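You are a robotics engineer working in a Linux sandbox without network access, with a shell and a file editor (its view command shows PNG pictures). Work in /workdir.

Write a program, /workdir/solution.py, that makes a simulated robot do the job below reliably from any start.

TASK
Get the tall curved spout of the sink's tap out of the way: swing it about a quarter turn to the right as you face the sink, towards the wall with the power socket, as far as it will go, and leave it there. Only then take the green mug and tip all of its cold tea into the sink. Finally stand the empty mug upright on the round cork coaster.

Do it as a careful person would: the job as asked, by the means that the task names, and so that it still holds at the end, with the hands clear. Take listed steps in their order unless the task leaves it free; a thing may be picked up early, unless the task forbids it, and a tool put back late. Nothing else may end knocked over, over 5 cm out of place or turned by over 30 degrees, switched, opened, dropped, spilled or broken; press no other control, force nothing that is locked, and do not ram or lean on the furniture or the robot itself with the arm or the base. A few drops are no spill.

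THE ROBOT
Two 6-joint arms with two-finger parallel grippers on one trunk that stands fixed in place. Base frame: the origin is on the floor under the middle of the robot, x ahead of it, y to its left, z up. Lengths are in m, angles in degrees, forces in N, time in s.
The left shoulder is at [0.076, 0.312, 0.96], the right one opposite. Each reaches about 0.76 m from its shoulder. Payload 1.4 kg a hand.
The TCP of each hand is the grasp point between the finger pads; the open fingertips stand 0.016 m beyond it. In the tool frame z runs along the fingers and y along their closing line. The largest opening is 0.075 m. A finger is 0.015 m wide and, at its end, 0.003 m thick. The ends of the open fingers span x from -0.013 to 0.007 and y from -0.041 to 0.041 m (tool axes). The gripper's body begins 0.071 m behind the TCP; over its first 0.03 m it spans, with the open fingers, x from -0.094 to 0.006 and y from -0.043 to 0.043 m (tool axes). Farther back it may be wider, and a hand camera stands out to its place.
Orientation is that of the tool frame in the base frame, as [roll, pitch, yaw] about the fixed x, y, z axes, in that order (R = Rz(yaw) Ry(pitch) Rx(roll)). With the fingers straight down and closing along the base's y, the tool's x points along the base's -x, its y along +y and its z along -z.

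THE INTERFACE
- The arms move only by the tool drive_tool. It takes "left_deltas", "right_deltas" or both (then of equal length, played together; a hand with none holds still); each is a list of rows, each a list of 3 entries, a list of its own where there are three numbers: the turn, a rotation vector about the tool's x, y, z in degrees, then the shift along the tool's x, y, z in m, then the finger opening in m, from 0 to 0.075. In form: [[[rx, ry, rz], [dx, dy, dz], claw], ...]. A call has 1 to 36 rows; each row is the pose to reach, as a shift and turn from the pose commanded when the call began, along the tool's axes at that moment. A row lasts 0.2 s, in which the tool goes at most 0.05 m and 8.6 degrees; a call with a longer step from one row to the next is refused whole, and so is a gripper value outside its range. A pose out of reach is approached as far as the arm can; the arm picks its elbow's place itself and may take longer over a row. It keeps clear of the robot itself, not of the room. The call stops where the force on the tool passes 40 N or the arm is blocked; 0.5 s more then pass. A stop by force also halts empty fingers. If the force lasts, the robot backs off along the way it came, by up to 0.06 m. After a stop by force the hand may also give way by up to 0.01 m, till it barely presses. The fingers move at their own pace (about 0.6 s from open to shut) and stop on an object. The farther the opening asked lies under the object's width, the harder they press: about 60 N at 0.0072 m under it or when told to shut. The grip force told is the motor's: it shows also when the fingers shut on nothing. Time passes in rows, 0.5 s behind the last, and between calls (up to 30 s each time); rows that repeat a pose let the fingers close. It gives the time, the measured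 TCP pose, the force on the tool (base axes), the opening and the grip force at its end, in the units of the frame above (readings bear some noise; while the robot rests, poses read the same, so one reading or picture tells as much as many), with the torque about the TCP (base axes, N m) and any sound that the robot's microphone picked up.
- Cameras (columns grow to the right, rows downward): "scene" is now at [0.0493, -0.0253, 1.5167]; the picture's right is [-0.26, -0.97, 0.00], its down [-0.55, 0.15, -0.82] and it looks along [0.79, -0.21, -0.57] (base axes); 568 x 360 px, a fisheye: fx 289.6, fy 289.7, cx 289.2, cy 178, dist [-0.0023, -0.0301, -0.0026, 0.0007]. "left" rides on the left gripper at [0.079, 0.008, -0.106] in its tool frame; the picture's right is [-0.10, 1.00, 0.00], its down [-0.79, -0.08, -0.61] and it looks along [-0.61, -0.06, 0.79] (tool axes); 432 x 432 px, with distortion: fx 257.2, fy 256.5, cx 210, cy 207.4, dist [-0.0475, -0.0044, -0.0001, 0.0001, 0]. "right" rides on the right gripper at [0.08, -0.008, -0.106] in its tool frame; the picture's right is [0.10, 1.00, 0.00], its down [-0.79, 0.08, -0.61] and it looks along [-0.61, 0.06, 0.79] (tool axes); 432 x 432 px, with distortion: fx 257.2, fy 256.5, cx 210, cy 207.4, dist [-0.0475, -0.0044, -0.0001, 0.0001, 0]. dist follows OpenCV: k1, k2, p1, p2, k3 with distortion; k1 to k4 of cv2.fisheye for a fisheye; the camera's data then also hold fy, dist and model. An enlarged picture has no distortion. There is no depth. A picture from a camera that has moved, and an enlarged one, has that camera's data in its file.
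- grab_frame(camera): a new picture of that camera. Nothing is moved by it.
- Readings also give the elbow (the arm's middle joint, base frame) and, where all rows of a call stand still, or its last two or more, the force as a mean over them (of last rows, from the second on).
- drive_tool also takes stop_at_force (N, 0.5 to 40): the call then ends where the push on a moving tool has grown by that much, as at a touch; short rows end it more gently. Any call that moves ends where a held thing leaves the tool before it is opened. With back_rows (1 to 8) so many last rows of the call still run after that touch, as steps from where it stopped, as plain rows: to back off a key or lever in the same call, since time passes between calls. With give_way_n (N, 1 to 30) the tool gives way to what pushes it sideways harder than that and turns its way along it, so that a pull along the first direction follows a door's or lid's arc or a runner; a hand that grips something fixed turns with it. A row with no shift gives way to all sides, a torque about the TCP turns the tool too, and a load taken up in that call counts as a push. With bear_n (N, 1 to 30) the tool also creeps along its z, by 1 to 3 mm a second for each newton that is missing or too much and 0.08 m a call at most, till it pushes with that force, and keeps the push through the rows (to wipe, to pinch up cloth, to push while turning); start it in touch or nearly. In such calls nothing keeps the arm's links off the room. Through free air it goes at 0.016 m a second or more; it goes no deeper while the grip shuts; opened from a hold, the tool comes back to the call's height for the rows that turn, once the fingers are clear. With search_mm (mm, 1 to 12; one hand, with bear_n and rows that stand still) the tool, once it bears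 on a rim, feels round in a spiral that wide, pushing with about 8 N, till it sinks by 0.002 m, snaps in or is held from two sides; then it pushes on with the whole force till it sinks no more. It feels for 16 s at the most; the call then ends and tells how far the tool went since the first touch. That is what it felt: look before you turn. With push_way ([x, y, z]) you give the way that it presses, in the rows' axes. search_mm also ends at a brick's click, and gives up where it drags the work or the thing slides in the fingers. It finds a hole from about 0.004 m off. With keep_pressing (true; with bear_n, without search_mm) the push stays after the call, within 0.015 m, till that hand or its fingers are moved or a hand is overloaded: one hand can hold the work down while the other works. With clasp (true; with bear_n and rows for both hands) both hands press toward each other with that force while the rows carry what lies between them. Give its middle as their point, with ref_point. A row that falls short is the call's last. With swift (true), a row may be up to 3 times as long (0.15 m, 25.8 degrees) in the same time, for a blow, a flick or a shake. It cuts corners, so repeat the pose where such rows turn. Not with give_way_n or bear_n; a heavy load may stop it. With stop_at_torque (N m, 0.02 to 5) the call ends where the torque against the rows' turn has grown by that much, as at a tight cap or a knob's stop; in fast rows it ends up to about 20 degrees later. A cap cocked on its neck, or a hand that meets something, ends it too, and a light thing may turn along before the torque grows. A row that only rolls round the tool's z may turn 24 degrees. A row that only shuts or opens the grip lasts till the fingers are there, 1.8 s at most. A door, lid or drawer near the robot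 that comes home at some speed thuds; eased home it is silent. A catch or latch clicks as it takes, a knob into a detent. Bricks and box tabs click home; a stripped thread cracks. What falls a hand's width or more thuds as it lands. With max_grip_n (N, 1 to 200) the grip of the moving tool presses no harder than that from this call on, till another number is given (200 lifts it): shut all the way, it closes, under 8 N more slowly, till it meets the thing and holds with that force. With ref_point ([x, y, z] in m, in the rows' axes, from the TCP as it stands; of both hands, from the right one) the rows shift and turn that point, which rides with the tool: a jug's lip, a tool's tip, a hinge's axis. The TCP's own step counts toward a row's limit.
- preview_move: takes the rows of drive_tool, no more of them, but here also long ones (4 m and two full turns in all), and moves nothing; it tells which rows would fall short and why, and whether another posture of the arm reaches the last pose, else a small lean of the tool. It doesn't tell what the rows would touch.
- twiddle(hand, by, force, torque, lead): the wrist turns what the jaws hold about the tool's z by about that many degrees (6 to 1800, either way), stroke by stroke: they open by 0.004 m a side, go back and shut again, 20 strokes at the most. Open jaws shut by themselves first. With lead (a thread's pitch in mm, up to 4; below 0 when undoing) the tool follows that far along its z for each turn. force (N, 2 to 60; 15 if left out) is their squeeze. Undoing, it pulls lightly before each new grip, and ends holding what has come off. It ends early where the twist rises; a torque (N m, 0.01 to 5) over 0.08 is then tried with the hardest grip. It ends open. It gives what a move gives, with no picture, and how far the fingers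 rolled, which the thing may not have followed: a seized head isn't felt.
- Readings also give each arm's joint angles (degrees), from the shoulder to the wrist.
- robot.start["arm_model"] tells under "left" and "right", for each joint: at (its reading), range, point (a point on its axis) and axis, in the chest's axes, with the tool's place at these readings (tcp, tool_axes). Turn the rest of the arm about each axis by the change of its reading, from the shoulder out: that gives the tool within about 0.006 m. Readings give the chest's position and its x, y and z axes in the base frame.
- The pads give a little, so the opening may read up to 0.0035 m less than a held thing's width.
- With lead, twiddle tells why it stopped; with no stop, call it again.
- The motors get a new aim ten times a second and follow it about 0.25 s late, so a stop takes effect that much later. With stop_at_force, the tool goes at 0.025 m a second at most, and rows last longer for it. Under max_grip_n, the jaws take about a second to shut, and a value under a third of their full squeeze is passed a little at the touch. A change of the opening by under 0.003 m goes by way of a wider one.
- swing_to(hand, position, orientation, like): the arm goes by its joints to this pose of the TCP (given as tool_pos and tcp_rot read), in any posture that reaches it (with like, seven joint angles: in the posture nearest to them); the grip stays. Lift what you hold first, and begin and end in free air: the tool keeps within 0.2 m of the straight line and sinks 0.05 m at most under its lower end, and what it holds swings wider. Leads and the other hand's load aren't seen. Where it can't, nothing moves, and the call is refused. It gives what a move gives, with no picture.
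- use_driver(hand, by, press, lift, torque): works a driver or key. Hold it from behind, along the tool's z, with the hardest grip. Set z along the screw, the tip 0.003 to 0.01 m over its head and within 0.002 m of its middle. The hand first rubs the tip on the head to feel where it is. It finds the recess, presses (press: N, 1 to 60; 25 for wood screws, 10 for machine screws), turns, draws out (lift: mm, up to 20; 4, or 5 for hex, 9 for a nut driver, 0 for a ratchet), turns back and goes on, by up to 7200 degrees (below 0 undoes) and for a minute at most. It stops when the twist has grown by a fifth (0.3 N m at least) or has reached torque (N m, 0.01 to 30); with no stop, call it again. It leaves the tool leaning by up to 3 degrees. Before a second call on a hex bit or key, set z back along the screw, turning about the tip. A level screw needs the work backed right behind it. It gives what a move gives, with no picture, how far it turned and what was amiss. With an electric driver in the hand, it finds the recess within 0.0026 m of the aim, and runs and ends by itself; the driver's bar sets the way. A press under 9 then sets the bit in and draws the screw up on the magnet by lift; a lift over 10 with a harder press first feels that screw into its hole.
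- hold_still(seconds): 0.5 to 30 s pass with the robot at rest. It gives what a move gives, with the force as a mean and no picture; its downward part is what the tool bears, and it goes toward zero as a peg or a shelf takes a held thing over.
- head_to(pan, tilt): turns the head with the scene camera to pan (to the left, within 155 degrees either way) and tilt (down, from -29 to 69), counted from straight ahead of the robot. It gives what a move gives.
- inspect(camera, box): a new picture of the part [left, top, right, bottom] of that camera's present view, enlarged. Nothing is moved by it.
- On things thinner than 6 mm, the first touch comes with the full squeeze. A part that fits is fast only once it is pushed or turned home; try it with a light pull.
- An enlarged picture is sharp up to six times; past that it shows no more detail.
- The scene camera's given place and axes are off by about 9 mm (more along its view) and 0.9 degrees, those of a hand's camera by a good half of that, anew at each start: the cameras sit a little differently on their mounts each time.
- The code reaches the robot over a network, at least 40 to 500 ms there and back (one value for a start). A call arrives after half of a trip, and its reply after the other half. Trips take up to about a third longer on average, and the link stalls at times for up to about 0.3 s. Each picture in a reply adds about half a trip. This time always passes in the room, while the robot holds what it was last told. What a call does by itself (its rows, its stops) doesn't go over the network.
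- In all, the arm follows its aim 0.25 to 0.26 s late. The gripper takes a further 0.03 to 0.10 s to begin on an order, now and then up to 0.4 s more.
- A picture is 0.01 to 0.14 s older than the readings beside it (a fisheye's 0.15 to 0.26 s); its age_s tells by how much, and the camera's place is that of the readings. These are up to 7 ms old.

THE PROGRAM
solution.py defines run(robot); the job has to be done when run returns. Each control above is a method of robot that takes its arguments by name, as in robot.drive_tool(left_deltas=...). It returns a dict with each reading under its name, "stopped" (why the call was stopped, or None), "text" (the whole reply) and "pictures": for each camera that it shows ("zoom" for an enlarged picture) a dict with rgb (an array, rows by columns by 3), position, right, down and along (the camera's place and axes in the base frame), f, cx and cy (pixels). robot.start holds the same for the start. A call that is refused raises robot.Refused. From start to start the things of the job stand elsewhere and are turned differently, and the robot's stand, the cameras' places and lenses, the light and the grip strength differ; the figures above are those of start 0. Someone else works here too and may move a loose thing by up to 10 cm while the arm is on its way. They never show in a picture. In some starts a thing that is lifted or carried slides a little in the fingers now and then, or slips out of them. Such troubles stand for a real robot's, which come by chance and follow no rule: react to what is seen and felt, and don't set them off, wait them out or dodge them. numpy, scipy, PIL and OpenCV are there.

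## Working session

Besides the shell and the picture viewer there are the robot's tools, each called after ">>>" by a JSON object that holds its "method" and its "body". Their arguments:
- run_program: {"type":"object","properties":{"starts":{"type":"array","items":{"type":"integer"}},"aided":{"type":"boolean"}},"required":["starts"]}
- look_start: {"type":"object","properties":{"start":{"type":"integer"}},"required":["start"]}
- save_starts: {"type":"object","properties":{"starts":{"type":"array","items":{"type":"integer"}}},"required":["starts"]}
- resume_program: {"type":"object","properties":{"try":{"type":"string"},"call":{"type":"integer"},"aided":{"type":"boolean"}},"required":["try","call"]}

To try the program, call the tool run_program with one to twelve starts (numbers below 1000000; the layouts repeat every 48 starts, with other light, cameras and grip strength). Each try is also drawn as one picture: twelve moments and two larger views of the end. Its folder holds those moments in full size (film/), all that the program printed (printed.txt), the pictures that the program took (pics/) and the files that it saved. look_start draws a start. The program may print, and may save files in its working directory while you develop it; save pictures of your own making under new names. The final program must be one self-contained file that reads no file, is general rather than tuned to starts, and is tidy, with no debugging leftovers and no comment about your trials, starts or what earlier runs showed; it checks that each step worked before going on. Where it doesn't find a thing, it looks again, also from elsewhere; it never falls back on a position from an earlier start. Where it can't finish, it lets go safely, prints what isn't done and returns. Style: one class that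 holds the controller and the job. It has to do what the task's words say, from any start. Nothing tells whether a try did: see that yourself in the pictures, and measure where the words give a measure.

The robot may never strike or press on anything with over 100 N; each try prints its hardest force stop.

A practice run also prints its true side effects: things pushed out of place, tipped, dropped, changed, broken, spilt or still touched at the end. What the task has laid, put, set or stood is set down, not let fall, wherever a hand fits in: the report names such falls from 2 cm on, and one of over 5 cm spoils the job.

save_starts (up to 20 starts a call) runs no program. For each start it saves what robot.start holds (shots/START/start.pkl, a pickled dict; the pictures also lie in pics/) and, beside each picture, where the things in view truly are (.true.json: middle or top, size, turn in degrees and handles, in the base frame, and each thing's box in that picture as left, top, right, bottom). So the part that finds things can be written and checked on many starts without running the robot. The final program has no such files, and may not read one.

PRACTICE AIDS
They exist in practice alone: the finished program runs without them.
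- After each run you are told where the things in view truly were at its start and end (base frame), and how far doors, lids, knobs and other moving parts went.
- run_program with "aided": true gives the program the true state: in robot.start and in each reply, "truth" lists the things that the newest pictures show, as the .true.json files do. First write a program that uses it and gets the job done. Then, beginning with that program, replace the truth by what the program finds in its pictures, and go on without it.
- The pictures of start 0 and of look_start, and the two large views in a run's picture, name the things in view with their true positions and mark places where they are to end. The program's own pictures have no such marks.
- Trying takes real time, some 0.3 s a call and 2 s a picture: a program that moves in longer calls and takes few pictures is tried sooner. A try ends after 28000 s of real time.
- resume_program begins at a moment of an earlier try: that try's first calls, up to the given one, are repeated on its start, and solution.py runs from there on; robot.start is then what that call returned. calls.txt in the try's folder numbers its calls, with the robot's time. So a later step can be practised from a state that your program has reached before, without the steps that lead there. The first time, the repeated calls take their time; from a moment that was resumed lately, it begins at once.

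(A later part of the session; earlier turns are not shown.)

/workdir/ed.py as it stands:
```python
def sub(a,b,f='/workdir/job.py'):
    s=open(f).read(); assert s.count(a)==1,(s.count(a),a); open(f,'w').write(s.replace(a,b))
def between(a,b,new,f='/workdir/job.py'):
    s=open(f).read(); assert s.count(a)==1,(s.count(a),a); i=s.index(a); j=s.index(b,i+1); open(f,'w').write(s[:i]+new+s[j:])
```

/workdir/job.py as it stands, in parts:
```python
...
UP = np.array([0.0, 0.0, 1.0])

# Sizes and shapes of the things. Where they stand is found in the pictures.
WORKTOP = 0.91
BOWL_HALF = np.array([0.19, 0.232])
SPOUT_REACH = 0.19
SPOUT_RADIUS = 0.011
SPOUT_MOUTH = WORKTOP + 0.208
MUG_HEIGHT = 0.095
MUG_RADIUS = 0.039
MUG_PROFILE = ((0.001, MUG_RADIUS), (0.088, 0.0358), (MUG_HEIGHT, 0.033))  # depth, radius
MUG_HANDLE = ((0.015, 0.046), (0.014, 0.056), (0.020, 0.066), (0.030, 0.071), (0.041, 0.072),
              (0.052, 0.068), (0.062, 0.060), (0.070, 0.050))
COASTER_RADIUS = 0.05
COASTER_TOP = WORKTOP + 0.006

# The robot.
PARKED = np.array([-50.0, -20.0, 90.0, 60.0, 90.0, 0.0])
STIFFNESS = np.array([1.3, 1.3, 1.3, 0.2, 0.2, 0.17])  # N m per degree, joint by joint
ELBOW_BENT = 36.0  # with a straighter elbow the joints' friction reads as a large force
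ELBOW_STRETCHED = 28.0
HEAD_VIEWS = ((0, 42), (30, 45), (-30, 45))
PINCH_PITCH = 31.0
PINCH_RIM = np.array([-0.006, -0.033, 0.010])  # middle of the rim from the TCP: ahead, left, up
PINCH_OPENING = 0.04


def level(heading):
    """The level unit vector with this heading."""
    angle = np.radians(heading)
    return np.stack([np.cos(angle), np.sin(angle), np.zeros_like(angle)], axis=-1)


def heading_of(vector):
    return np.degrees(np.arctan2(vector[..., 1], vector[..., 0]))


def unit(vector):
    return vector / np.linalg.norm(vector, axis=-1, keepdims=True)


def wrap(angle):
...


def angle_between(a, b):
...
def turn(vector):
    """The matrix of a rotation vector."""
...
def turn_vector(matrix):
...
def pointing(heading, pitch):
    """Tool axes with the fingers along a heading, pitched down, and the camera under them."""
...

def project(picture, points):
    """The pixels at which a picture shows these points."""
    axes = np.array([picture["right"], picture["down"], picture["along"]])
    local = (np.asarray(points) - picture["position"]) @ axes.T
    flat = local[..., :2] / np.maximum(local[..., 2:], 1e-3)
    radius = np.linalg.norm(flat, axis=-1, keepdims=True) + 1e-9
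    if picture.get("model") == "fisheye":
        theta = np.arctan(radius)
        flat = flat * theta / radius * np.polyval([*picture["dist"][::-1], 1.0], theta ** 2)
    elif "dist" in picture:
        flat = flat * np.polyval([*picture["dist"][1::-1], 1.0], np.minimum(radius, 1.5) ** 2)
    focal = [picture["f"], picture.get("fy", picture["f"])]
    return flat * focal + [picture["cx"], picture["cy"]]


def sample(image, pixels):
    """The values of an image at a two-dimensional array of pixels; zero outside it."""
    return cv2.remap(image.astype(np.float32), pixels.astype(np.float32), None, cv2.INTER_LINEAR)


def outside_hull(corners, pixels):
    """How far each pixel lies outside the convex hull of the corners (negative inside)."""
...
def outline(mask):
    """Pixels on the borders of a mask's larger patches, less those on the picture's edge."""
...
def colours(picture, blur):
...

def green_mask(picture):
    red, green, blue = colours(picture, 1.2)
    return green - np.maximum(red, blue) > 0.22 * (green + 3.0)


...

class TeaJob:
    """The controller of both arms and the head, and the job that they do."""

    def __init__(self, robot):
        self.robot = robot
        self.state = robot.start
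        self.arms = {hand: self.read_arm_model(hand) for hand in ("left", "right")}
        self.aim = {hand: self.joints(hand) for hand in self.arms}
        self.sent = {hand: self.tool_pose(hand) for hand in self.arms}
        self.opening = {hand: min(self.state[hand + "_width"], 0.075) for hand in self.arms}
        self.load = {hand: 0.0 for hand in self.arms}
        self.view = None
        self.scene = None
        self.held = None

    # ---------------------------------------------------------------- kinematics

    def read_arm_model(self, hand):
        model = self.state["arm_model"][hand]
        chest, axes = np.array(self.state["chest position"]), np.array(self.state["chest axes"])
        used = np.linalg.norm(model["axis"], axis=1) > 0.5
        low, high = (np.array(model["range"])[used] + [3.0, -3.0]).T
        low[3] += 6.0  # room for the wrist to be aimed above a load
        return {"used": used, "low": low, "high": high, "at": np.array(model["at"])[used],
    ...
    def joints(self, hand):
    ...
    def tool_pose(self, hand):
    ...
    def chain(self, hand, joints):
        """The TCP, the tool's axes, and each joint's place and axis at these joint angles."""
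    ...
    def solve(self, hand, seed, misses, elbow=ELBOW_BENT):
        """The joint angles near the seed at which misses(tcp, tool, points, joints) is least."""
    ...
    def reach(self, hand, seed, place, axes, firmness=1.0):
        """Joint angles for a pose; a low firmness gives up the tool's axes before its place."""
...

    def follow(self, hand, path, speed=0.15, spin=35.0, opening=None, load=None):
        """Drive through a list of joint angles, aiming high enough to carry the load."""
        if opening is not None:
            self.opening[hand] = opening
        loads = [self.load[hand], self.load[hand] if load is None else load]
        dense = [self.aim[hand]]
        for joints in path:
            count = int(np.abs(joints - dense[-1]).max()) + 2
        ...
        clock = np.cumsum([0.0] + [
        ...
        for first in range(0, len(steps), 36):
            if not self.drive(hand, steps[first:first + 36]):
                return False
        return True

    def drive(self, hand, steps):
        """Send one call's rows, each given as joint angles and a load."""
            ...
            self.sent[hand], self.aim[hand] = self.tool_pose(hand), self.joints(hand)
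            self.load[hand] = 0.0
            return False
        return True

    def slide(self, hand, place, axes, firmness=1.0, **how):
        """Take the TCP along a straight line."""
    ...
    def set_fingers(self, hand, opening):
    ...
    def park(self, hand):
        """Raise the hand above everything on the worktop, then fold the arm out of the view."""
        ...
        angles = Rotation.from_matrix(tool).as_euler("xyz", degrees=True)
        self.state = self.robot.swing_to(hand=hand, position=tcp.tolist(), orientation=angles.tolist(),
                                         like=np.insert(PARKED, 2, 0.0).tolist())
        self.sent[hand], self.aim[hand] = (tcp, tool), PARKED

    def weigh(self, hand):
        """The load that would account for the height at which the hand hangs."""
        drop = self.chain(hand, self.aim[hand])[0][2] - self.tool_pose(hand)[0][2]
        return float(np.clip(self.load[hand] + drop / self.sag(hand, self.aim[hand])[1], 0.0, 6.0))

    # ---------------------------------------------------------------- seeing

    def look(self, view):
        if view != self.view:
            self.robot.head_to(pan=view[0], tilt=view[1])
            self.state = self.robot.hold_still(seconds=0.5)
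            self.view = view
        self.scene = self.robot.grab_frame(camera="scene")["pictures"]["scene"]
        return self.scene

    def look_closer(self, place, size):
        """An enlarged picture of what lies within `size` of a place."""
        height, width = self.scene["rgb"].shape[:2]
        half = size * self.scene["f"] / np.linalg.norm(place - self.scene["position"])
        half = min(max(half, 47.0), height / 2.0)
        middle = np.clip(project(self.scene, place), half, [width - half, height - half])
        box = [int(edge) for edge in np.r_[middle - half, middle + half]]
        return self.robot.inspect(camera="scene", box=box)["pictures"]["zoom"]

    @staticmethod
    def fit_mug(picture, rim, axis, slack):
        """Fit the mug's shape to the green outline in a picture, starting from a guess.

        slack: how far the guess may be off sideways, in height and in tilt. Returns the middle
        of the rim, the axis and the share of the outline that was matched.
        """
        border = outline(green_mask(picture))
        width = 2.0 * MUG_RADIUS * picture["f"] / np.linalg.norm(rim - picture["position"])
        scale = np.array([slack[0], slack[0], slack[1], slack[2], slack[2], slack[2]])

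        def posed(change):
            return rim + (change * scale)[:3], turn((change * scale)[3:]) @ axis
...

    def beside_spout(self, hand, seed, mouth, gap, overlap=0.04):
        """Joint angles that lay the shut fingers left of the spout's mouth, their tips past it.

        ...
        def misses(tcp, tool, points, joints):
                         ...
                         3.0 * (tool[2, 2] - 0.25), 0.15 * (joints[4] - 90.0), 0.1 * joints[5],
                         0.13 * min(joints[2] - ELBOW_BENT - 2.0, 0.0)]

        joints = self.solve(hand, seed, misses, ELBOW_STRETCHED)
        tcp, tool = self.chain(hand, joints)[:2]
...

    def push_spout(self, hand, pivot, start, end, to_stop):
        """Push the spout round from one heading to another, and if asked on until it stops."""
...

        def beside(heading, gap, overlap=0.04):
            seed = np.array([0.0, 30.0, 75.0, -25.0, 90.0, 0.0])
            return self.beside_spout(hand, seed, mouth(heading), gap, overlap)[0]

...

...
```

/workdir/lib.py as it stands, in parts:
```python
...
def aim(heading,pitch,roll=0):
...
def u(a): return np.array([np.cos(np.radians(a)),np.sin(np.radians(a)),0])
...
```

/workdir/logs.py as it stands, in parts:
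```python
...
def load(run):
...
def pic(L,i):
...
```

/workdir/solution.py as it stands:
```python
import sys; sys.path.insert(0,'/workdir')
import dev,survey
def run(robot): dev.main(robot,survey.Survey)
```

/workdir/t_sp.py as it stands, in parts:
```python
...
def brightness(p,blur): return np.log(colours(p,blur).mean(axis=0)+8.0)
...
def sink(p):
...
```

View /workdir/v/a.png

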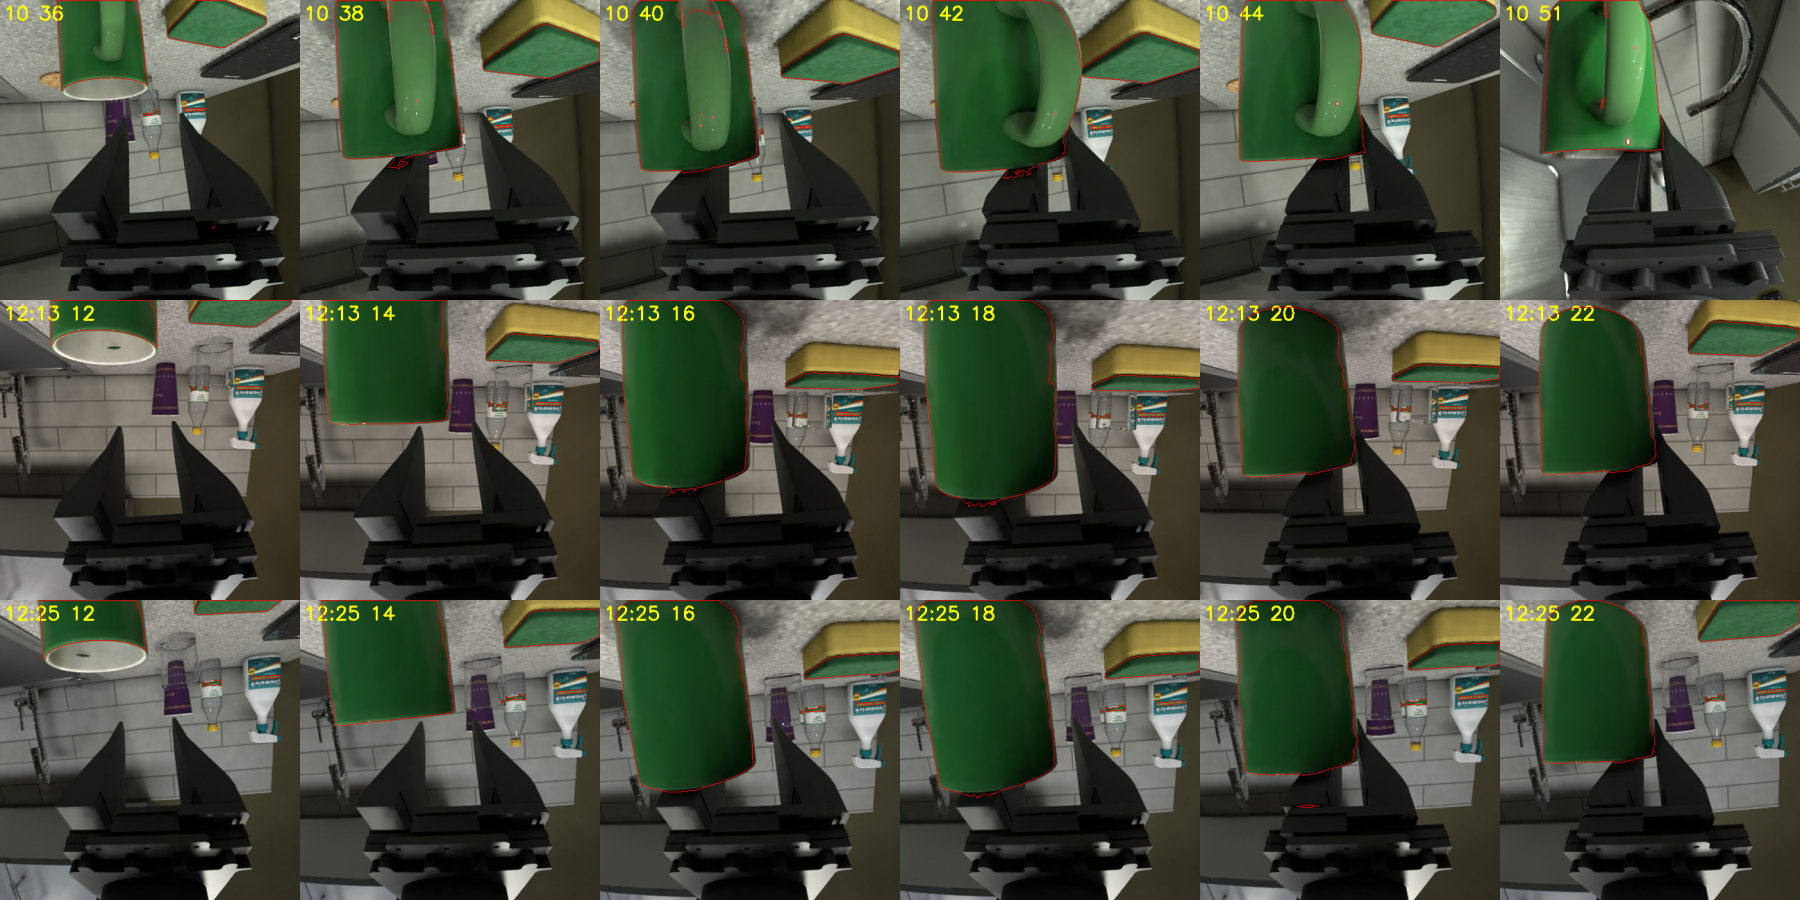

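```bash
cd /workdir && cp job.py job_v1.py && cat > e1.py <<'E'
from ed import *
between("# Sizes and shapes","def level(",'''# Sizes and shapes of the things. Where they stand is found in the pictures.
WORKTOP = 0.91
WORKTOP_HALF_DEPTH = 0.32
# Edges round the sink's middle: the axis across each, its offset, the side that is brighter.
SINK_EDGES = ((1, 0.232, 1), (1, -0.232, -1), (1, 0.269, 1), (1, -0.269, -1),
              (0, 0.179, 1), (0, -0.189, -1), (0, -WORKTOP_HALF_DEPTH, 1))
POURING_SPOT = np.array([-0.06, 0.105, 0.0])  # from the sink's middle
TAP_FOOT = np.array([0.234, 0.0, 0.0])
SPOUT_REACH = 0.19
SPOUT_RADIUS = 0.011
SPOUT_MOUTH = 0.208  # above the worktop
SPOUT_BEND = 0.25
SPOUT_SWING = 90.0
MUG_HEIGHT = 0.095
MUG_RADIUS = 0.039
MUG_PROFILE = ((0.001, MUG_RADIUS), (0.088, 0.0358), (MUG_HEIGHT, 0.033))  # depth, radius
MUG_HANDLE = ((0.015, 0.046), (0.014, 0.056), (0.020, 0.066), (0.030, 0.071), (0.041, 0.072),
              (0.052, 0.068), (0.062, 0.060), (0.070, 0.050))
MUG_WEIGHT = 3.2  # newtons
COASTER_RADIUS = 0.05
COASTER_TOP = WORKTOP + 0.006

# The robot.
PARKED = np.array([-50.0, -20.0, 90.0, 60.0, 90.0, 0.0])
STIFFNESS = np.array([1.3, 1.3, 1.3, 0.2, 0.2, 0.17])  # N m per degree, joint by joint
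ELBOW_BENT = 34.0  # with a straighter elbow the joints' friction reads as a large force
ELBOW_STRETCHED = 28.0
HEAD_VIEWS = ((0, 40), (30, 45), (-30, 45))
PINCH_RIM = np.array([-0.005, -0.033, 0.0])  # the mug's axis from the TCP: ahead, left
PINCH_OPENING = 0.04


class Setback(Exception):
    """A step did not work out."""


''')
between("def project(",'def sample(','''def camera_axes(picture):
    return np.array([picture["right"], picture["down"], picture["along"]])


def remounted(picture, twist, advance):
    """The picture with its camera turned about its own axes and moved along its view."""
    right, down, along = turn(twist).T @ camera_axes(picture)
    return dict(picture, right=right, down=down, along=along,
                position=picture["position"] + advance * along)


def project(picture, points):
    """The pixels at which a picture shows these points."""
    local = (np.asarray(points) - picture["position"]) @ camera_axes(picture).T
    flat = local[..., :2] / np.maximum(local[..., 2:], 1e-3)
    radius = np.linalg.norm(flat, axis=-1, keepdims=True) + 1e-9
    if picture.get("model") == "fisheye":
        theta = np.arctan(radius)
        flat = flat * theta / radius * np.polyval([*picture["dist"][::-1], 1.0], theta ** 2)
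    elif "dist" in picture:
        flat = flat * np.polyval([*picture["dist"][1::-1], 1.0], np.minimum(radius, 1.5) ** 2)
    focal = [picture["f"], picture.get("fy", picture["f"])]
    return flat * focal + [picture["cx"], picture["cy"]]


''')
between("def green_mask(","class TeaJob",'''def brightness(picture, blur):
    return np.log(colours(picture, blur).mean(axis=0) + 8.0)


def green_mask(picture):
    red, green, blue = colours(picture, 1.2)
    return green - np.maximum(red, blue) > 0.22 * (green + 3.0)


def tints(picture):
    """How much more red than blue, and than green, each pixel has than the picture at large."""
    red, green, blue = np.log(colours(picture, 1.2) + 3.0)
    return [red - other - np.median(red - other) for other in (blue, green)]


def cork_mask(picture):
    warmth, redness = tints(picture)
    return (warmth > 0.28) & (redness > 0.2 * warmth) & (redness < 0.65 * warmth)


def tea_mask(picture):
    warmth, redness = tints(picture)
    return (warmth > 0.6) & (redness > 0.3)


def peaks(score, places, least):
    """Up to three places, well apart and the best first, whose score is high enough."""
    score, found = score.copy(), []
    while len(found) < 3 and score.max() > least:
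        found.append(places.reshape(-1, 3)[score.argmax()])
        score[np.linalg.norm(places - found[-1], axis=-1) < 0.07] = least
    return found


def mug_rings(mug):
    """Circles round the mug's body, from the rim down to the foot.

    A mug's pose has three rows: the middle of its rim, its axis and the way to its handle.
    """
    rim, axis = mug[:2]
    across = unit(np.cross(axis, np.eye(3)[np.abs(axis).argmin()]))
    circle = level(np.arange(0.0, 360.0, 7.5))[:, :2] @ [across, np.cross(axis, across)]
    return np.array([rim - depth * axis + radius * circle for depth, radius in MUG_PROFILE])


def mug_handle(mug):
    return np.array([mug[0] - depth * mug[1] + radius * mug[2] for depth, radius in MUG_HANDLE])


def mug_foot(mug):
    return mug[0] - MUG_HEIGHT * mug[1]


def fit_mug(picture, mug, slack):
    """Fit the mug's body to the green outline in a picture, starting from a guessed pose.

    slack: how far the guess may be off sideways, in height and in tilt. Returns the pose and
    the length of the outline that was matched, in widths of the mug.
    """
    def pixels_per_metre(point):
        return picture["f"] / np.linalg.norm(point - picture["position"])

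    handle = np.vstack([mug_handle([*mug[:2], turn(by * mug[1]) @ mug[2]]) for by in (-15, 0, 15)])
    border = outline(green_mask(picture))
    border = border[outside_hull(project(picture, handle), border)
                    > 0.007 * pixels_per_metre(handle.mean(axis=0))]
    width = 2.0 * MUG_RADIUS * pixels_per_metre(mug[0])
    scale = np.repeat(slack, (2, 1, 3))

    def posed(change):
        return np.vstack([mug[0] + (change * scale)[:3], mug[1:] @ turn((change * scale)[3:]).T])

    def distances(change, pixels):
        pose = posed(change)
        rings = project(picture, mug_rings(pose))
        body = outside_hull(rings.reshape(-1, 2), pixels)
        if (picture["position"] - pose[0]) @ pose[1] < 0.0:
            return body
        mouth = outside_hull(rings[0], pixels)
        return np.where(np.abs(mouth) < np.abs(body), mouth, body)

    def cost(change, pixels, gate):
        off = distances(change, pixels) * 6.0 / gate
        return np.r_[np.sign(off) * np.sqrt(np.log1p(off ** 2)), 3.0 * change]

    best = np.zeros(6)
    for limit in np.array([0.4, 0.15, 0.05]) * width:
        near = border[np.abs(distances(best, border)) < limit]
        if len(near) < 20:
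            return mug, 0.0
        best = least_squares(cost, best, args=(near, limit), max_nfev=25).x
    return posed(best), 3.0 * (np.abs(distances(best, border)) < 0.015 * width).sum() / width


def handle_way(picture, mug):
    """The way in which a handle best accounts for the green beside the standing mug's body."""
    ways = level(np.arange(0.0, 360.0, 3.0))
    pixels = project(picture, [mug_handle([*mug[:2], way]) for way in ways])
    body = project(picture, mug_rings(mug)).reshape(-1, 2)
    votes = (2.0 * sample(green_mask(picture), pixels) - 1.0) * (outside_hull(body, pixels) > 4)
    return ways[sum(np.roll(votes.sum(axis=1), by) for by in range(-2, 3)).argmax()]


''')
between("        self.view = None","    # ---------------------------------------------------------------- kinematics",'''        self.view = None
        self.scene = None
        self.mount = (np.zeros(3), 0.0)  # how the head camera truly sits: twist, advance
        self.room = np.eye(3)  # the worktop's axes
        self.sink = None
        self.spout_stop = None
        self.coaster = None
        self.held = None  # the mug's pose in the tool frame
        self.taken_from = None
        self.emptied = False

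''')
between("    def follow(","        if opening is not None:",'''    def follow(self, hand, path, speed=0.15, spin=35.0, opening=None, load=None):
        """Drive through a list of joint angles, aiming high enough to carry the load."""
''')
sub('''            if not self.drive(hand, steps[first:first + 36]):
                return False
        return True
''','''            self.drive(hand, steps[first:first + 36])
''')
sub('''            self.load[hand] = 0.0
            return False
        return True
''','''            self.load[hand] = 0.0
            raise Setback(f"the {hand} arm stopped: {self.state['stopped'] or 'out of reach'}")
''')
between("        self.state = self.robot.swing_to(","    def beside_spout(",'''        self.state = self.robot.swing_to(hand=hand, position=tcp.tolist(),
                                         orientation=angles.tolist(),
                                         like=np.insert(PARKED, 2, 0.0).tolist())
        self.sent[hand], self.aim[hand] = (tcp, tool), PARKED

    # ---------------------------------------------------------------- seeing

    def look(self, view):
        if view != self.view:
            self.robot.head_to(pan=view[0], tilt=view[1])
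            self.state = self.robot.hold_still(seconds=0.5)
            self.view = view
        picture = self.robot.grab_frame(camera="scene")["pictures"]["scene"]
        self.scene = remounted(picture, *self.mount)
        return self.scene

    def look_closer(self, place, size):
        """An enlarged picture of what lies within `size` of a place."""
        height, width = self.scene["rgb"].shape[:2]
        half = size * self.scene["f"] / np.linalg.norm(place - self.scene["position"])
        half = np.clip(half, 47.0, [0.4 * width, 0.5 * height])
        middle = np.clip(project(self.scene, place), half, [width, height] - half)
        box = [int(edge) for edge in np.r_[middle - half, middle + half]]
        picture = self.robot.inspect(camera="scene", box=box)["pictures"]["zoom"]
        return remounted(picture, *self.mount)

    def square_up(self, view):
        """Find the camera's twist, and the worktop's axes, from the room's straight edges."""
        self.mount = (np.zeros(3), 0.0)
        scene = self.look(view)
        wide = self.look_closer(scene["position"] + scene["along"], 1.0)
        grey = np.sqrt(wide["rgb"].mean(axis=2))
        ends = cv2.createLineSegmentDetector().detect((255 * grey / grey.max()).astype(np.uint8))[0]
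        if ends is None:
            return
        ends = ends.reshape(-1, 2, 2) - [wide["cx"], wide["cy"]]
        lengths = np.linalg.norm(ends[:, 1] - ends[:, 0], axis=1)
        weights = np.minimum(lengths, 150.0) * (lengths > 15.0)
        rays = np.insert(ends, 2, wide["f"], axis=2) @ camera_axes(wide)
        normals = unit(np.cross(rays[:, 0], rays[:, 1]))

        def cost(change, gate):
            off = np.degrees(np.abs(normals @ turn(change).T).min(axis=1)) / gate
            return off * np.sqrt(weights / (1.0 + off ** 2))

        best = min(np.outer(range(-30, 31, 2), UP), key=lambda c: np.linalg.norm(cost(c, 2.0)))
        for limit in (1.5, 0.7, 0.35):
            best = least_squares(cost, best, args=(limit,)).x
        self.room = turn(-best[2] * UP) if abs(best[2]) > 3.0 else np.eye(3)
        self.mount = (camera_axes(wide) @ turn_vector(self.room @ turn(best)), 0.0)
        self.scene = remounted(scene, *self.mount)

    def grid(self, height, cell):
        """Places at a height over the worktop, or over all that is ahead while it is unknown."""
        near, far = 0.15, 1.2
        if self.sink is not None:
            near, far = (self.sink @ self.room)[0] + np.array([-1, 1]) * WORKTOP_HALF_DEPTH
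        x, y = np.mgrid[near:far:cell, -0.85:0.85:cell]
        return np.stack([x, y, np.full_like(x, height)], axis=-1) @ self.room.T

    def match_sink(self, picture, cell=0.003):
        """How well the sink's edges match a picture at best, and where."""
        places = self.grid(WORKTOP, cell)
        plan = sample(brightness(picture, 0.6), project(picture, places))
        slopes = np.clip(np.gradient(cv2.GaussianBlur(plan, (0, 0), 1.5)), -0.1, 0.1)
        slopes = [cv2.blur(slopes[0], (121, 1)), cv2.blur(slopes[1], (1, 95))]
        score = np.mean([np.tanh(side * np.roll(slopes[axis], -round(offset / cell), axis) / 0.06)
                         for axis, offset, side in SINK_EDGES], axis=0)
        return score.max(), places.reshape(-1, 3)[score.argmax()]

    def find_sink(self):
        """The middle of the sink. Its apparent size tells how far forward the camera sits."""
        for view in HEAD_VIEWS:
            self.square_up(view)
            advances = np.linspace(-0.035, 0.035, 15)
            matches = [self.match_sink(remounted(self.scene, np.zeros(3), by)) for by in advances]
            best = np.argmax([score for score, _ in matches])
            if matches[best][0] > 0.5:
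                self.mount = (self.mount[0], advances[best])
                return matches[best][1]
        raise Setback("the sink is not to be seen")

    def find_spout(self):
        """The heading from the tap's foot to the spout's mouth, by the edges of the tube."""
        foot = self.sink + self.room @ TAP_FOOT
        headings = heading_of(self.room[:, 0]) + np.arange(90.0, 271.0, 1.5)
        arc = np.radians(np.arange(0.0, 181.0, 6.0))
        out = SPOUT_REACH * np.r_[np.zeros(15), 0.5 - 0.5 * np.cos(arc), np.ones(6)]
        high = SPOUT_BEND + np.r_[np.linspace(-0.15, -0.01, 15), 0.5 * SPOUT_REACH * np.sin(arc),
                                  np.linspace(-0.006, -0.036, 6)]
        tube = foot + out[:, None] * level(headings)[:, None] + high[:, None] * UP
        for view in HEAD_VIEWS:
            self.look(view)
            close = self.look_closer(tube.mean(axis=(0, 1)), 0.24)
            side = SPOUT_RADIUS * unit(np.cross(np.gradient(tube, axis=1), tube - close["position"]))
            edges, beyond = (np.hstack([project(close, tube - by * side),
                                        project(close, tube + by * side)]) for by in (1.0, 1.4))
            width = 5.0 * np.linalg.norm(beyond - edges, axis=-1).mean()
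            slopes = np.dstack(np.gradient(brightness(close, 0.06 * width))[::-1])
            across = unit(beyond - edges) * width / 1.5

            def contrast(pixels):
                return np.tanh(np.abs((sample(slopes, pixels) * across).sum(axis=2))).mean(axis=1)

            shifts = np.mgrid[-0.35:0.36:0.05, -0.3:0.31:0.1].reshape(2, -1).T * width
            score = np.max([contrast(edges + by) - contrast(beyond + by) for by in shifts], axis=0)
            if score.max() > 0.25:
                return headings[score.argmax()]
        raise Setback("the spout is not to be seen")

    def find_mug(self):
        """The pose of the standing mug."""
        rims = self.grid(WORKTOP + MUG_HEIGHT, 0.007).reshape(-1, 1, 3)
        for view in HEAD_VIEWS:
            picture = self.look(view)
            facing = heading_of(picture["position"] - rims)
            wall = np.hstack([rims - depth * UP + MUG_RADIUS * level(facing + [-50, -20, 20, 50])
                              for depth in (0.012, 0.035, 0.06, 0.085)])
            clear = np.hstack([rims + 0.7 * MUG_RADIUS * level(facing + [-80, -40, 0, 40, 80, 180])]
                              + [rims - depth * UP + 1.3 * MUG_RADIUS * level(facing + [-90, 90])
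                                 for depth in (0.03, 0.06, 0.09)])
            inside, outside = (sample(green_mask(picture), project(picture, points)).mean(axis=1)
                               for points in (wall, clear))
            fits = []
            for rim in peaks(inside - outside, rims[:, 0], 0.55):
                close = self.look_closer(rim - 0.04 * UP, 0.11)
                mug = fit_mug(close, np.array([rim, UP, np.zeros(3)]), (0.02, 0.003, 1.0))[0]
                mug[2] = handle_way(close, mug)
                fits.append(fit_mug(close, mug, (0.02, 0.003, 6.0)))
                if fits[-1][1] > 2.4:
                    break
            mug, matched = max(fits, key=lambda fit: fit[1], default=(None, 0.0))
            if matched > 1.5:
                return mug
        raise Setback("the green mug is not to be seen standing on the worktop")

    @staticmethod
    def match_coaster(close, guess):
        """The middle of the coaster's top near a guess, or None; part of its edge is enough."""
        cork = cv2.GaussianBlur(cork_mask(close).astype(np.float32), (0, 0), 2.0)
        shifts = np.mgrid[-0.045:0.045:0.0015, -0.045:0.045:0.0015, 0:1].reshape(3, -1, 1)
        middles = guess + shifts.transpose(1, 2, 0)
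        spokes = level(np.arange(0.0, 360.0, 5.0))
        inner, outer = (sample(cork, project(close, middles + (COASTER_RADIUS + gap) * spokes))
                        for gap in (-0.003, 0.004))
        edge = (inner - 2.0 * outer).mean(axis=1)
        if edge.max() < 0.25:
            return None
        return middles[edge > 0.95 * edge.max(), 0].mean(axis=0)

    def find_coaster(self):
        """The middle of the coaster's top."""
        places = self.grid(COASTER_TOP, 0.005)
        radii = np.hypot(*np.mgrid[-15:16, -15:16]) * 0.005 / COASTER_RADIUS
        disc = ((radii < 1.0) - 1.0 * (radii > 1.2)) / (radii < 1.0).sum()
        for view in HEAD_VIEWS:
            picture = self.look(view)
            cover = cv2.filter2D(sample(cork_mask(picture), project(picture, places)), -1, disc)
            for guess in peaks(cover, places, 0.1):
                coaster = self.match_coaster(self.look_closer(guess, 0.13), guess)
                if coaster is not None:
                    return coaster
        raise Setback("the cork coaster is not to be seen")

    def mug_from_hand(self, mug, slack):
        """The mug's pose as the hand's camera sees it, given a guess."""
        picture = self.robot.grab_frame(camera="left")["pictures"]["left"]
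        for doubt in (1.0, 2.5):
            seen, matched = fit_mug(picture, mug, doubt * np.array(slack))
            if matched > 0.9:
                return seen
        raise Setback("the mug is not where the hand expects it")

    # ---------------------------------------------------------------- the spout

''')
s=open('job.py').read();i=s.index("    def push_spout(")
s=s[:i]+'''    def spout_mouth(self, heading):
        return self.sink + self.room @ TAP_FOOT + SPOUT_MOUTH * UP + SPOUT_REACH * level(heading)

    def push_spout(self, hand, start, end, overrun):
        """Push the spout round from one heading to another, then on by at most the overrun.

        Returns whether the fingers were brought to a halt there.
        """
        def beside(heading, gap, overlap=0.04):
            return self.beside_spout(hand, self.spout_mouth(heading), gap, overlap)[0]

        try:
            self.follow(hand, [beside(start, 0.045, by) for by in (-0.14, -0.08, -0.02, 0.04)],
                        opening=0.0)
            self.follow(hand, [beside(heading, 0.0) for heading in np.linspace(start, end, 16)],
                        speed=0.05)
            for extra in np.arange(0.015, overrun, 0.015):
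                before = self.tool_pose(hand)[0]
                self.follow(hand, [beside(end, -extra)], speed=0.03)
                tcp, tool = self.tool_pose(hand)
                lag, progress = np.array([tcp - self.sent[hand][0], before - tcp]) @ tool[:, 1]
                if lag > 0.03 and progress < 0.002:
                    return True
            return False
        finally:
            tcp, tool = self.tool_pose(hand)
            back = -level(heading_of(tool[:, 2]))
            self.slide(hand, tcp + 0.008 * tool[:, 1] + 0.015 * back, tool, speed=0.05)
            self.slide(hand, tcp + 0.02 * tool[:, 1] + 0.16 * back, tool)
            self.park(hand)

    def swing_spout(self):
        """Swing the spout to the right until its stop is both felt and seen."""
        heading = self.find_spout()
        if self.spout_stop is None:
            self.spout_stop = heading + SPOUT_SWING
        if self.beside_spout("right", self.spout_mouth(heading), 0.045)[1] < 0.03:
            if self.spout_stop - heading > 60.0:
                self.push_spout("left", heading, heading + 30.0, 0.0)
                heading = self.find_spout()
        halted = self.push_spout("right", heading, max(heading, self.spout_stop), 0.1)
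        if not halted or self.find_spout() < self.spout_stop - 12.0:
            raise Setback("the spout has not come to its stop")

    # ---------------------------------------------------------------- the mug

    def pick_up(self, mug):
        """Pinch the mug's wall on its left side, clear of the handle, and lift it."""
        shoulder = self.arms["left"]["points"][0]
        # Steep, deep fingers hold best; flatter ones reach a coaster that lies far off.
        span = np.linalg.norm((self.coaster - shoulder)[:2])
        pitch, depth = (np.interp(span, [0.58, 0.7], ends) for ends in ([45, 33], [0.024, 0.016]))
        straight = heading_of(mug[0] - shoulder) + 10.0
        heading = next(straight + by for by in sorted(range(-60, 61, 2), key=abs)
                       if abs(wrap(straight + by + 93.0 - heading_of(mug[2]))) > 50.0)
        axes, to_rim = pointing(heading, pitch), turn(heading * UP) @ PINCH_RIM + depth * UP
        above = mug[0] - to_rim + (depth + 0.05) * UP - 0.035 * level(heading)
        seed = np.array([0.0, -15.0, 120.0, 20.0, 90.0, 0.0])
        self.follow("left", [self.reach("left", seed, above + by * UP, axes) for by in (0.04, 0.0)],
                    opening=PINCH_OPENING)
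        again, matched = fit_mug(self.look_closer(mug[0] - 0.04 * UP, 0.11), mug, (0.02, 0.001, 0.5))
        if matched < 1.0 or np.linalg.norm(again[0] - mug[0]) > 0.008:
            raise Setback("the mug has been moved")
        self.taken_from = mug_foot(mug)

        mug = self.mug_from_hand(mug, (0.025, 0.02, 5.0))
        for rise, tolerance in ((depth + 0.028, (0.008, 0.012)), (0.0, (0.007, 0.003))):
            for attempt in range(5):
                miss = mug[0] - to_rim + rise * UP - self.tool_pose("left")[0]
                off = max(np.linalg.norm(miss[:2]) / tolerance[0], abs(miss[2]) / tolerance[1])
                if off < max(1.0, 0.5 * attempt):
                    break
                self.slide("left", self.sent["left"][0] + miss, axes, speed=0.05)
                mug = self.mug_from_hand(mug, (0.02, 0.015, 5.0))
            else:
                raise Setback("the fingers do not get round the mug's wall")
        self.set_fingers("left", 0.0)
        self.note_hold(mug)
        self.check_hold()
        self.slide("left", self.sent["left"][0] + 0.05 * UP, axes, speed=0.05, load=MUG_WEIGHT)
        self.check_hold()

    def note_hold(self, mug):
        tcp, tool = self.tool_pose("left")
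        self.held = (mug - np.outer([1, 0, 0], tcp)) @ tool

    def held_mug(self):
        tcp, tool = self.tool_pose("left")
        return self.held @ tool.T + np.outer([1, 0, 0], tcp)

    def grips(self):
        return self.opening["left"] == 0.0 and self.state["left_width"] > 0.002

    def check_hold(self):
        """See how the mug sits in the fingers by now."""
        if not self.grips():
            raise Setback("the mug is not in the fingers")
        self.note_hold(self.mug_from_hand(self.held_mug(), (0.012, 0.015, 12.0)))

    def away_from_fingers(self):
        axis = self.held[1]
        return unit(np.array([0.0, -1.0, 0.0]) + axis[1] * axis)

    def hold_at(self, seed, point, place, tilt=0.0):
        """Joint angles that bring a point of the held mug to a place, with the mug tipped away
        from the fingers. Out of reach, the mug leans and falls a little short."""
        down = (np.sin(np.radians(tilt)) * self.away_from_fingers()
                - np.cos(np.radians(tilt)) * self.held[1])
        return self.solve("left", seed, lambda tcp, tool, points, joints: np.r_[
            [250.0, 250.0, 500.0] * (tcp + tool @ point - place), 25.0 * (tool @ down + UP),
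            0.06 * (joints[4] - 84.0), 500.0 * np.minimum(points[3:, 2] - WORKTOP - 0.11, 0.0)])

    def tip(self, tilts, **how):
        """Take the mug through these tilts with its lip over the pouring spot."""
        spot = self.sink + self.room @ POURING_SPOT
        lip = self.held[0] + MUG_RADIUS * self.away_from_fingers()
        path = [self.aim["left"]]
        for tilt in tilts:
            height = np.interp(tilt, [0, 70, 90, 130], [0.15, 0.09, 0.09, 0.13])
            path.append(self.hold_at(path[-1], lip, spot + height * UP, tilt))
        self.follow("left", path[1:], load=MUG_WEIGHT, **how)

    def tea_in_sight(self):
        """The share of the held mug's mouth in which the head's camera sees tea."""
        mug = self.held_mug()
        close = self.look_closer(mug[0], 0.11)
        mouth = mug[0] + np.linspace(0.1, 1.0, 10)[:, None, None] * (mug_rings(mug)[0] - mug[0])
        return sample(tea_mask(close), project(close, mouth)).mean()

    def pour(self):
        """Tip the mug well past level over the sink, let it drain, and look into it."""
        self.tip([0], speed=0.1)
        self.check_hold()
        self.tip(range(10, 51, 10), spin=25.0)
        self.tea_in_sight()
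        self.tip(range(60, 131, 10), spin=16.0)
        self.state = self.robot.hold_still(seconds=3.0)
        self.check_hold()
        tilt = angle_between(self.held_mug()[1], UP)
        self.tip(range(120, 59, -10))
        self.emptied = self.tea_in_sight() < 0.02 and tilt > 100.0
        self.tip(range(50, -1, -10))
        self.check_hold()
        if not self.emptied:
            raise Setback("the mug is not empty yet")

    def carry(self, place, heights, **how):
        """Take the upright mug's foot through these heights over a place."""
        self.follow("left", [self.hold_at(self.aim["left"], mug_foot(self.held), place + by * UP)
                             for by in heights], load=MUG_WEIGHT, **how)

    def lower(self, place):
        """Bring the mug down on a place and hand its weight over."""
        self.carry(place, (0.03, 0.015, -0.004), speed=0.03)
        self.follow("left", [self.aim["left"]], load=0.0)

    def sight_coaster(self):
        """Look at the held mug and the coaster together; returns how far the foot is off."""
        close = self.look_closer(self.coaster + 0.05 * UP, 0.13)
        mug, matched = fit_mug(close, self.held_mug(), (0.02, 0.006, 6.0))
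        if matched > 1.0:
            self.note_hold(mug)
        seen = self.match_coaster(close, self.coaster)
        self.coaster = self.find_coaster() if seen is None else seen
        return (mug_foot(self.held_mug()) - self.coaster) * [1.0, 1.0, 0.0]

    def stand_on_coaster(self):
        self.carry(self.coaster, [0.045], speed=0.1)
        self.check_hold()
        self.sight_coaster()
        trim = np.zeros(3)
        for tolerance in (0.011, 0.015, 0.02):
            self.lower(self.coaster + trim)
            aimed_at = self.coaster
            miss = self.sight_coaster()
            if np.linalg.norm(miss) < tolerance:
                break
            trim -= 0.8 * (miss + self.coaster - aimed_at)
            self.carry(self.coaster + miss, [0.03], speed=0.04)
        else:
            self.lower(self.coaster + trim)
        self.release()

    def release(self):
        """Open the fingers a little, draw them straight up out of the mug, and park the arm."""
        self.held = None
        self.load["left"] = 0.0
        self.set_fingers("left", max(self.opening["left"], 0.028))
        tcp, tool = self.sent["left"]
        clear = np.r_[tcp[:2], max(tcp[2], COASTER_TOP + MUG_HEIGHT + 0.04)]
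        self.slide("left", clear, tool, firmness=0.1, speed=0.04)
        back = max(clear[0] - 0.5, 0.0) * level(heading_of(tool[:, 2]))
        self.slide("left", clear + 0.06 * UP - back, tool, firmness=0.1)
        self.park("left")

    def let_go(self):
        """Free the left hand safely: a mug that it still holds goes back to where it stood."""
        if self.held is not None and self.grips():
            tilt = int(angle_between(self.held_mug()[1], UP))
            if tilt > 40:
                self.tip([*range(tilt - 10, 0, -10), 0])
            self.carry(np.r_[mug_foot(self.held_mug())[:2], WORKTOP], [0.05], speed=0.05)
            self.carry(self.taken_from, [0.05], speed=0.1)
            self.lower(self.taken_from)
        if self.aim["left"] is not PARKED:
            self.release()

    def empty_and_stand_mug(self):
        """Do what is left to do with the mug, and see that it stands on the coaster."""
        self.coaster = self.find_coaster()
        self.pick_up(self.find_mug())
        if not self.emptied:
            self.pour()
        self.stand_on_coaster()
        mug = self.find_mug()
        miss = np.linalg.norm((mug_foot(mug) - self.find_coaster())[:2])
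        if miss > 0.022 or angle_between(mug[1], UP) > 8.0:
            raise Setback("the mug does not stand squarely on the coaster")

    # ---------------------------------------------------------------- the job

    def get_ready(self):
        for hand in self.arms:
            self.park(hand)
        self.sink = self.find_sink()

    def persist(self, step, tries):
        """Try a step until it works. Returns None then, else what was amiss the last time."""
        amiss = None
        for _ in range(tries):
            try:
                step()
                return None
            except (Setback, self.robot.Refused) as setback:
                amiss = setback
            if step == self.empty_and_stand_mug:
                self.persist(self.let_go, 3)
        return amiss

    def run(self):
        for step, tries in ((self.get_ready, 3), (self.swing_spout, 4)):
            amiss = self.persist(step, tries)
            if amiss:
                print(f"Not done: swinging the spout, emptying and standing the mug ({amiss}).")
                return
        amiss = self.persist(self.empty_and_stand_mug, 7)
        if amiss:
            print(f"Not done: {'' if self.emptied else 'emptying and '}standing the mug ({amiss}).")


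def run(robot):
    TeaJob(robot).run()
'''
open('job.py','w').write(s)
sub("def beside_spout(self, hand, seed, mouth, gap, overlap=0.04):","def beside_spout(self, hand, mouth, gap, overlap=0.04):")
sub("        joints = self.solve(hand, seed, misses, ELBOW_STRETCHED)","        seed = np.array([0.0, 30.0, 75.0, -25.0, 90.0, 0.0])\n        joints = self.solve(hand, seed, misses, ELBOW_STRETCHED)")
sub("joints[2] - ELBOW_BENT - 2.0","joints[2] - ELBOW_BENT - 4.0")
E
python3 e1.py && cat > dev.py <<'E'
import sys,pickle,traceback,time,numpy as np
import job
np.set_printoptions(precision=3,suppress=True,linewidth=200)
SKIP=('run','w','drive','follow','main','persist','empty_and_stand_mug','g','slide')
def true_mug(known):
    m=known.get('mug')
    return None if m is None else np.array(m['centre'])-0.019*job.level(float(m['yaw']))
class Proxy:
    def __init__(s,rb):
        s.rb=rb;s.start=rb.start;s.Refused=rb.Refused;s.log=[('start',{},s.strip(rb.start))];s.last=rb.start;s.out=open('trace.txt','w');s.known={}
        s.upd(rb.start)
    def upd(s,r):
        for t in r.get('truth',[]):
            if t['name']=='coaster' and 'top' not in t: continue
            if t['name']!='mug' or t['centre'][1]>-0.45: s.known[t['name']]=t
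    def strip(s,r):
        r=dict(r);r['pictures']={k:{a:b for a,b in p.items() if a!='rgb'} for k,p in r.get('pictures',{}).items()};return r
    def say(s,*a): print(*a,file=s.out,flush=True)
    def __getattr__(s,n):
        f=getattr(s.rb,n)
        def g(**kw):
            who='<'.join(x.name for x in traceback.extract_stack()[-2::-1] if x.filename.endswith(('job.py','dev.py')) and x.name not in SKIP)
            try: r=f(**kw)
            except s.Refused as e: s.say('REFUSED',n,who,e);raise
            s.last=r;s.upd(r);q=s.strip(r);q['who']=who;q['known']=dict(s.known);q['mount']=s.J.mount;s.log.append((n,kw,q))
            if n in('drive_tool',):
                h=kw.get('hand') or ('left' if 'left_deltas' in kw else 'right')
                ex=[l for l in r['text'].split('\n') if not l.startswith(('left_','right_','chest','head','time_s','truth')) and 'joints allow' not in l and not (r['stopped'] and r['stopped'] in l)]
                m=s.known.get('mug',{})
                s.say(len(s.log)-1,who,h[0],np.array(r[h+'_tool_pos']),'w',round(r[h+'_width']*1000,1),'q',np.delete(np.round(r[h+'_joint angles']),2).astype(int),*((s.known.get('tap spout',{}).get('now'),) if 'spout' in who else (true_mug(s.known),m.get('tilt'))) if s.known else '',r['stopped'] or '',ex or '')
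            return r
        return g
def mugs(m): return f"{m[0].round(3)} lean{np.degrees(m[1][:2]).round()} h{job.heading_of(m[2]):.0f}"
def trace(J,px,names):
    for n in names:
        O=J if hasattr(J,n) else job
        def mk(n,f):
            def w(*a,**k):
                r=f(*a,**k);i=len(px.log)-1
                if n=='note_hold':
                    h=J.held;ah=job.unit(np.cross([0,1,0],h[1]))
                    px.say('   held ahead %.0f left %.0f depth %.1f pitch %.0f side %.0f'%(h[0]@ah*1000,h[0][1]*1000,h[0]@h[1]*1000,np.degrees(np.arctan2(-h[1][2],-h[1][0])),np.degrees(h[1][1])))
                elif n=='drive': px.say('      err',((J.tool_pose(a[0])[0]-J.chain(a[0],J.aim[a[0]])[0])*1000).round().astype(int))
                elif n=='fit_mug':
                    px.log[-1][2].setdefault('fits',[]).append((np.array(a[1]),a[2],np.array(r[0]),r[1]));px.say('  ',i,'fit',mugs(r[0]),'m%.1f'%r[1])
                elif n=='find_mug': px.say('  ',i,n,mugs(r),'foot',job.mug_foot(r),'true',true_mug(px.known),px.known.get('mug',{}).get('yaw'))
                else: px.say('  ',i,n,np.round(r,3) if isinstance(r,(float,np.floating,np.ndarray)) else r)
                return r
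            return w
        setattr(O,n,mk(n,getattr(O,n)))
def main(robot,cls=job.TeaJob):
    px=Proxy(robot);J=px.J=cls(px)
    job.Setback.__init__=lambda s,m:(Exception.__init__(s,m),px.say('SETBACK',m))[0]
    trace(J,px,['drive','fit_mug','find_mug','match_coaster','note_hold','find_spout','find_sink','tea_in_sight','sight_coaster','push_spout'])
    try: J.run()
    finally: pickle.dump(px.log,open('log.pkl','wb'))
E
cat > sol_dev.py <<'E'
import sys; sys.path.insert(0,'/workdir')
import dev
def run(robot): dev.main(robot)
E
cp sol_dev.py solution.py
cat > t_off.py <<'E'
from logs import *
import job,pickle,time
from job import *
import lib
class FakeRobot:
    Refused=KeyError
    def __init__(s,L): s.L=L;s.start=L[0][2];s.n=0
    def head_to(s,**k): return s.start
    hold_still=head_to
    def grab_frame(s,camera): return {'pictures':{'scene':pic(s.L,9)}}
    def inspect(s,camera,box):
        s.n+=1
        if box[2]-box[0]>300: return {'pictures':{'zoom':pic(s.L,10)}}
        sc=pic(s.L,9);P=sc['position']+lib.rays(sc,[(box[0]+box[2])/2,(box[1]+box[3])/2])[0]
        d={i:np.linalg.norm(project(pic(s.L,i),P)-284) for i in(11,12,13)};i=min(d,key=d.get)
        if d[i]<130: return {'pictures':{'zoom':pic(s.L,i)}}
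        z=dict(pic(s.L,12));u=project(z,P)-284;z['cx']-=u[0];z['cy']-=u[1]
        g=np.mgrid[:568,:568][::-1].reshape(2,-1).T
        z['rgb']=sample(sc['rgb'],project(sc,sc['position']+lib.rays(z,g)).reshape(568,568,2));return {'pictures':{'zoom':z}}
f0=job.fit_mug;M=[]
def fm(*a):
    r=f0(*a);M.append(round(float(r[1]),1));return r
job.fit_mug=fm
p0=job.peaks;PK=[]
def pk(sc,pl,l):
    r=p0(sc,pl,l);PK.append([round(float(sc[np.linalg.norm(pl-x,axis=-1)<1e-6][0]),2) for x in r]);return r
job.peaks=pk
for s in [22,31,9,12,20,6,13,25,1,5,14,26]:
    L=load(f'13:{s}');K=L[-1][2]['known'];J=TeaJob(FakeRobot(L));t=time.time();M.clear();PK.clear()
    J.sink=J.find_sink();h=J.find_spout();c=J.find_coaster();m=J.find_mug()
    tm=np.array(K['mug']['centre'])-0.019*level(K['mug']['yaw'])+0.048*UP
    sp=np.array(K['sponge']['centre']);sp=sp+(J.scene['position']-sp)*0.02/0.58;z=J.look_closer(sp,0.11);sp[2]=1.005
    a=fm(z,np.array([sp,UP,0*UP]),(0.02,0.003,1))[0];a[2]=handle_way(z,a);fm(z,a,(0.02,0.003,6))
    r=lambda v:(np.array(v)*1000).round().astype(int)
    print(s,r((J.sink-K['sink bowl']['centre'])[:2]),h,r(c-K['coaster'].get('top',K['coaster'].get('centre')))[:2],r(m[0]-tm),np.degrees(m[1][:2]).round(1),round(wrap(heading_of(m[2])-K['mug']['yaw'])),M,PK,J.robot.n,round(time.time()-t,1))
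E
python3 t_off.py
```

```text
22 [ 1 -3] 151.5 [-4 -7] [ 0 -5 -1] [1.9 0.9] -2 [3.8, 3.7, 0.6, 0.6] [[1.0], [0.85, 0.69]] 5 2.0
31 [1 2] 150.0 [-4 -5] [ 4  2 -3] [1.8 1.4] -2 [4.0, 4.2, 0.3, 0.6] [[0.98], [0.91, 0.58]] 5 2.0
9 [ 4 -3] 150.0 [ 0 -6] [ 5 -5  0] [ 2.2 -0. ] 2 [2.8, 3.0, 0.6, 0.5] [[0.98, 0.24, 0.1], [0.89, 0.64]] 5 2.1
12 [1 1] 148.5 [-4 -4] [-1 -2  0] [1.4 1.5] -93 [3.1, 2.8, 0.4, 0.9] [[0.99], [0.98, 0.58]] 5 2.0
20 [-2  4] 151.5 [-7 -3] [-4 -2  2] [1.4 1.4] 3 [3.6, 3.4, 0.2, 0.7] [[0.99], [0.98, 0.6]] 5 2.0
6 [-8  5] 150.0 [-12   4] [-8  5  0] [ 2.4 -0. ] 0 [3.4, 3.2, 0.6, 0.6] [[0.98, 0.13, 0.11], [0.75, 0.69]] 5 2.3
13 [-5  7] 150.0 [-9  4] [-4  6  1] [1.8 1.4] 2 [4.0, 3.4, 0.6, 0.4] [[0.99], [0.9, 0.65]] 5 2.2
25 [-11   1] 150.0 [-16  -2] [-11  -3  -1] [1.6 1.4] 1 [3.2, 2.7, 0.8, 0.5] [[1.0, 0.39, 0.21], [0.77, 0.7]] 5 1.9
1 [1 4] 150.0 [-3  2] [1 4 0] [1.9 0.8] -3 [0.8, 0.5, 3.0, 2.4, 0.4, 0.4] [[0.99, 0.26, 0.24], [0.73, 0.66]] 6 2.4
5 [-11  -2] 150.0 [-18  -5] [-10  -3  -1] [2.  1.6] -2 [4.4, 3.9, 0.5, 0.5] [[0.99, 0.12], [0.91, 0.69]] 5 1.7
14 [ 1 -6] 150.0 [ -6 -11] [ 1 -8 -3] [1.8 1.5] -3 [3.6, 3.3, 0.6, 0.5] [[0.99], [0.91, 0.66]] 5 1.5
26 [-8 -3] 151.5 [-13  -8] [-6 -7 -2] [1.1 1.4] -1 [3.0, 3.3, 0.5, 0.6] [[0.99], [0.86, 0.58]] 5 1.5
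```

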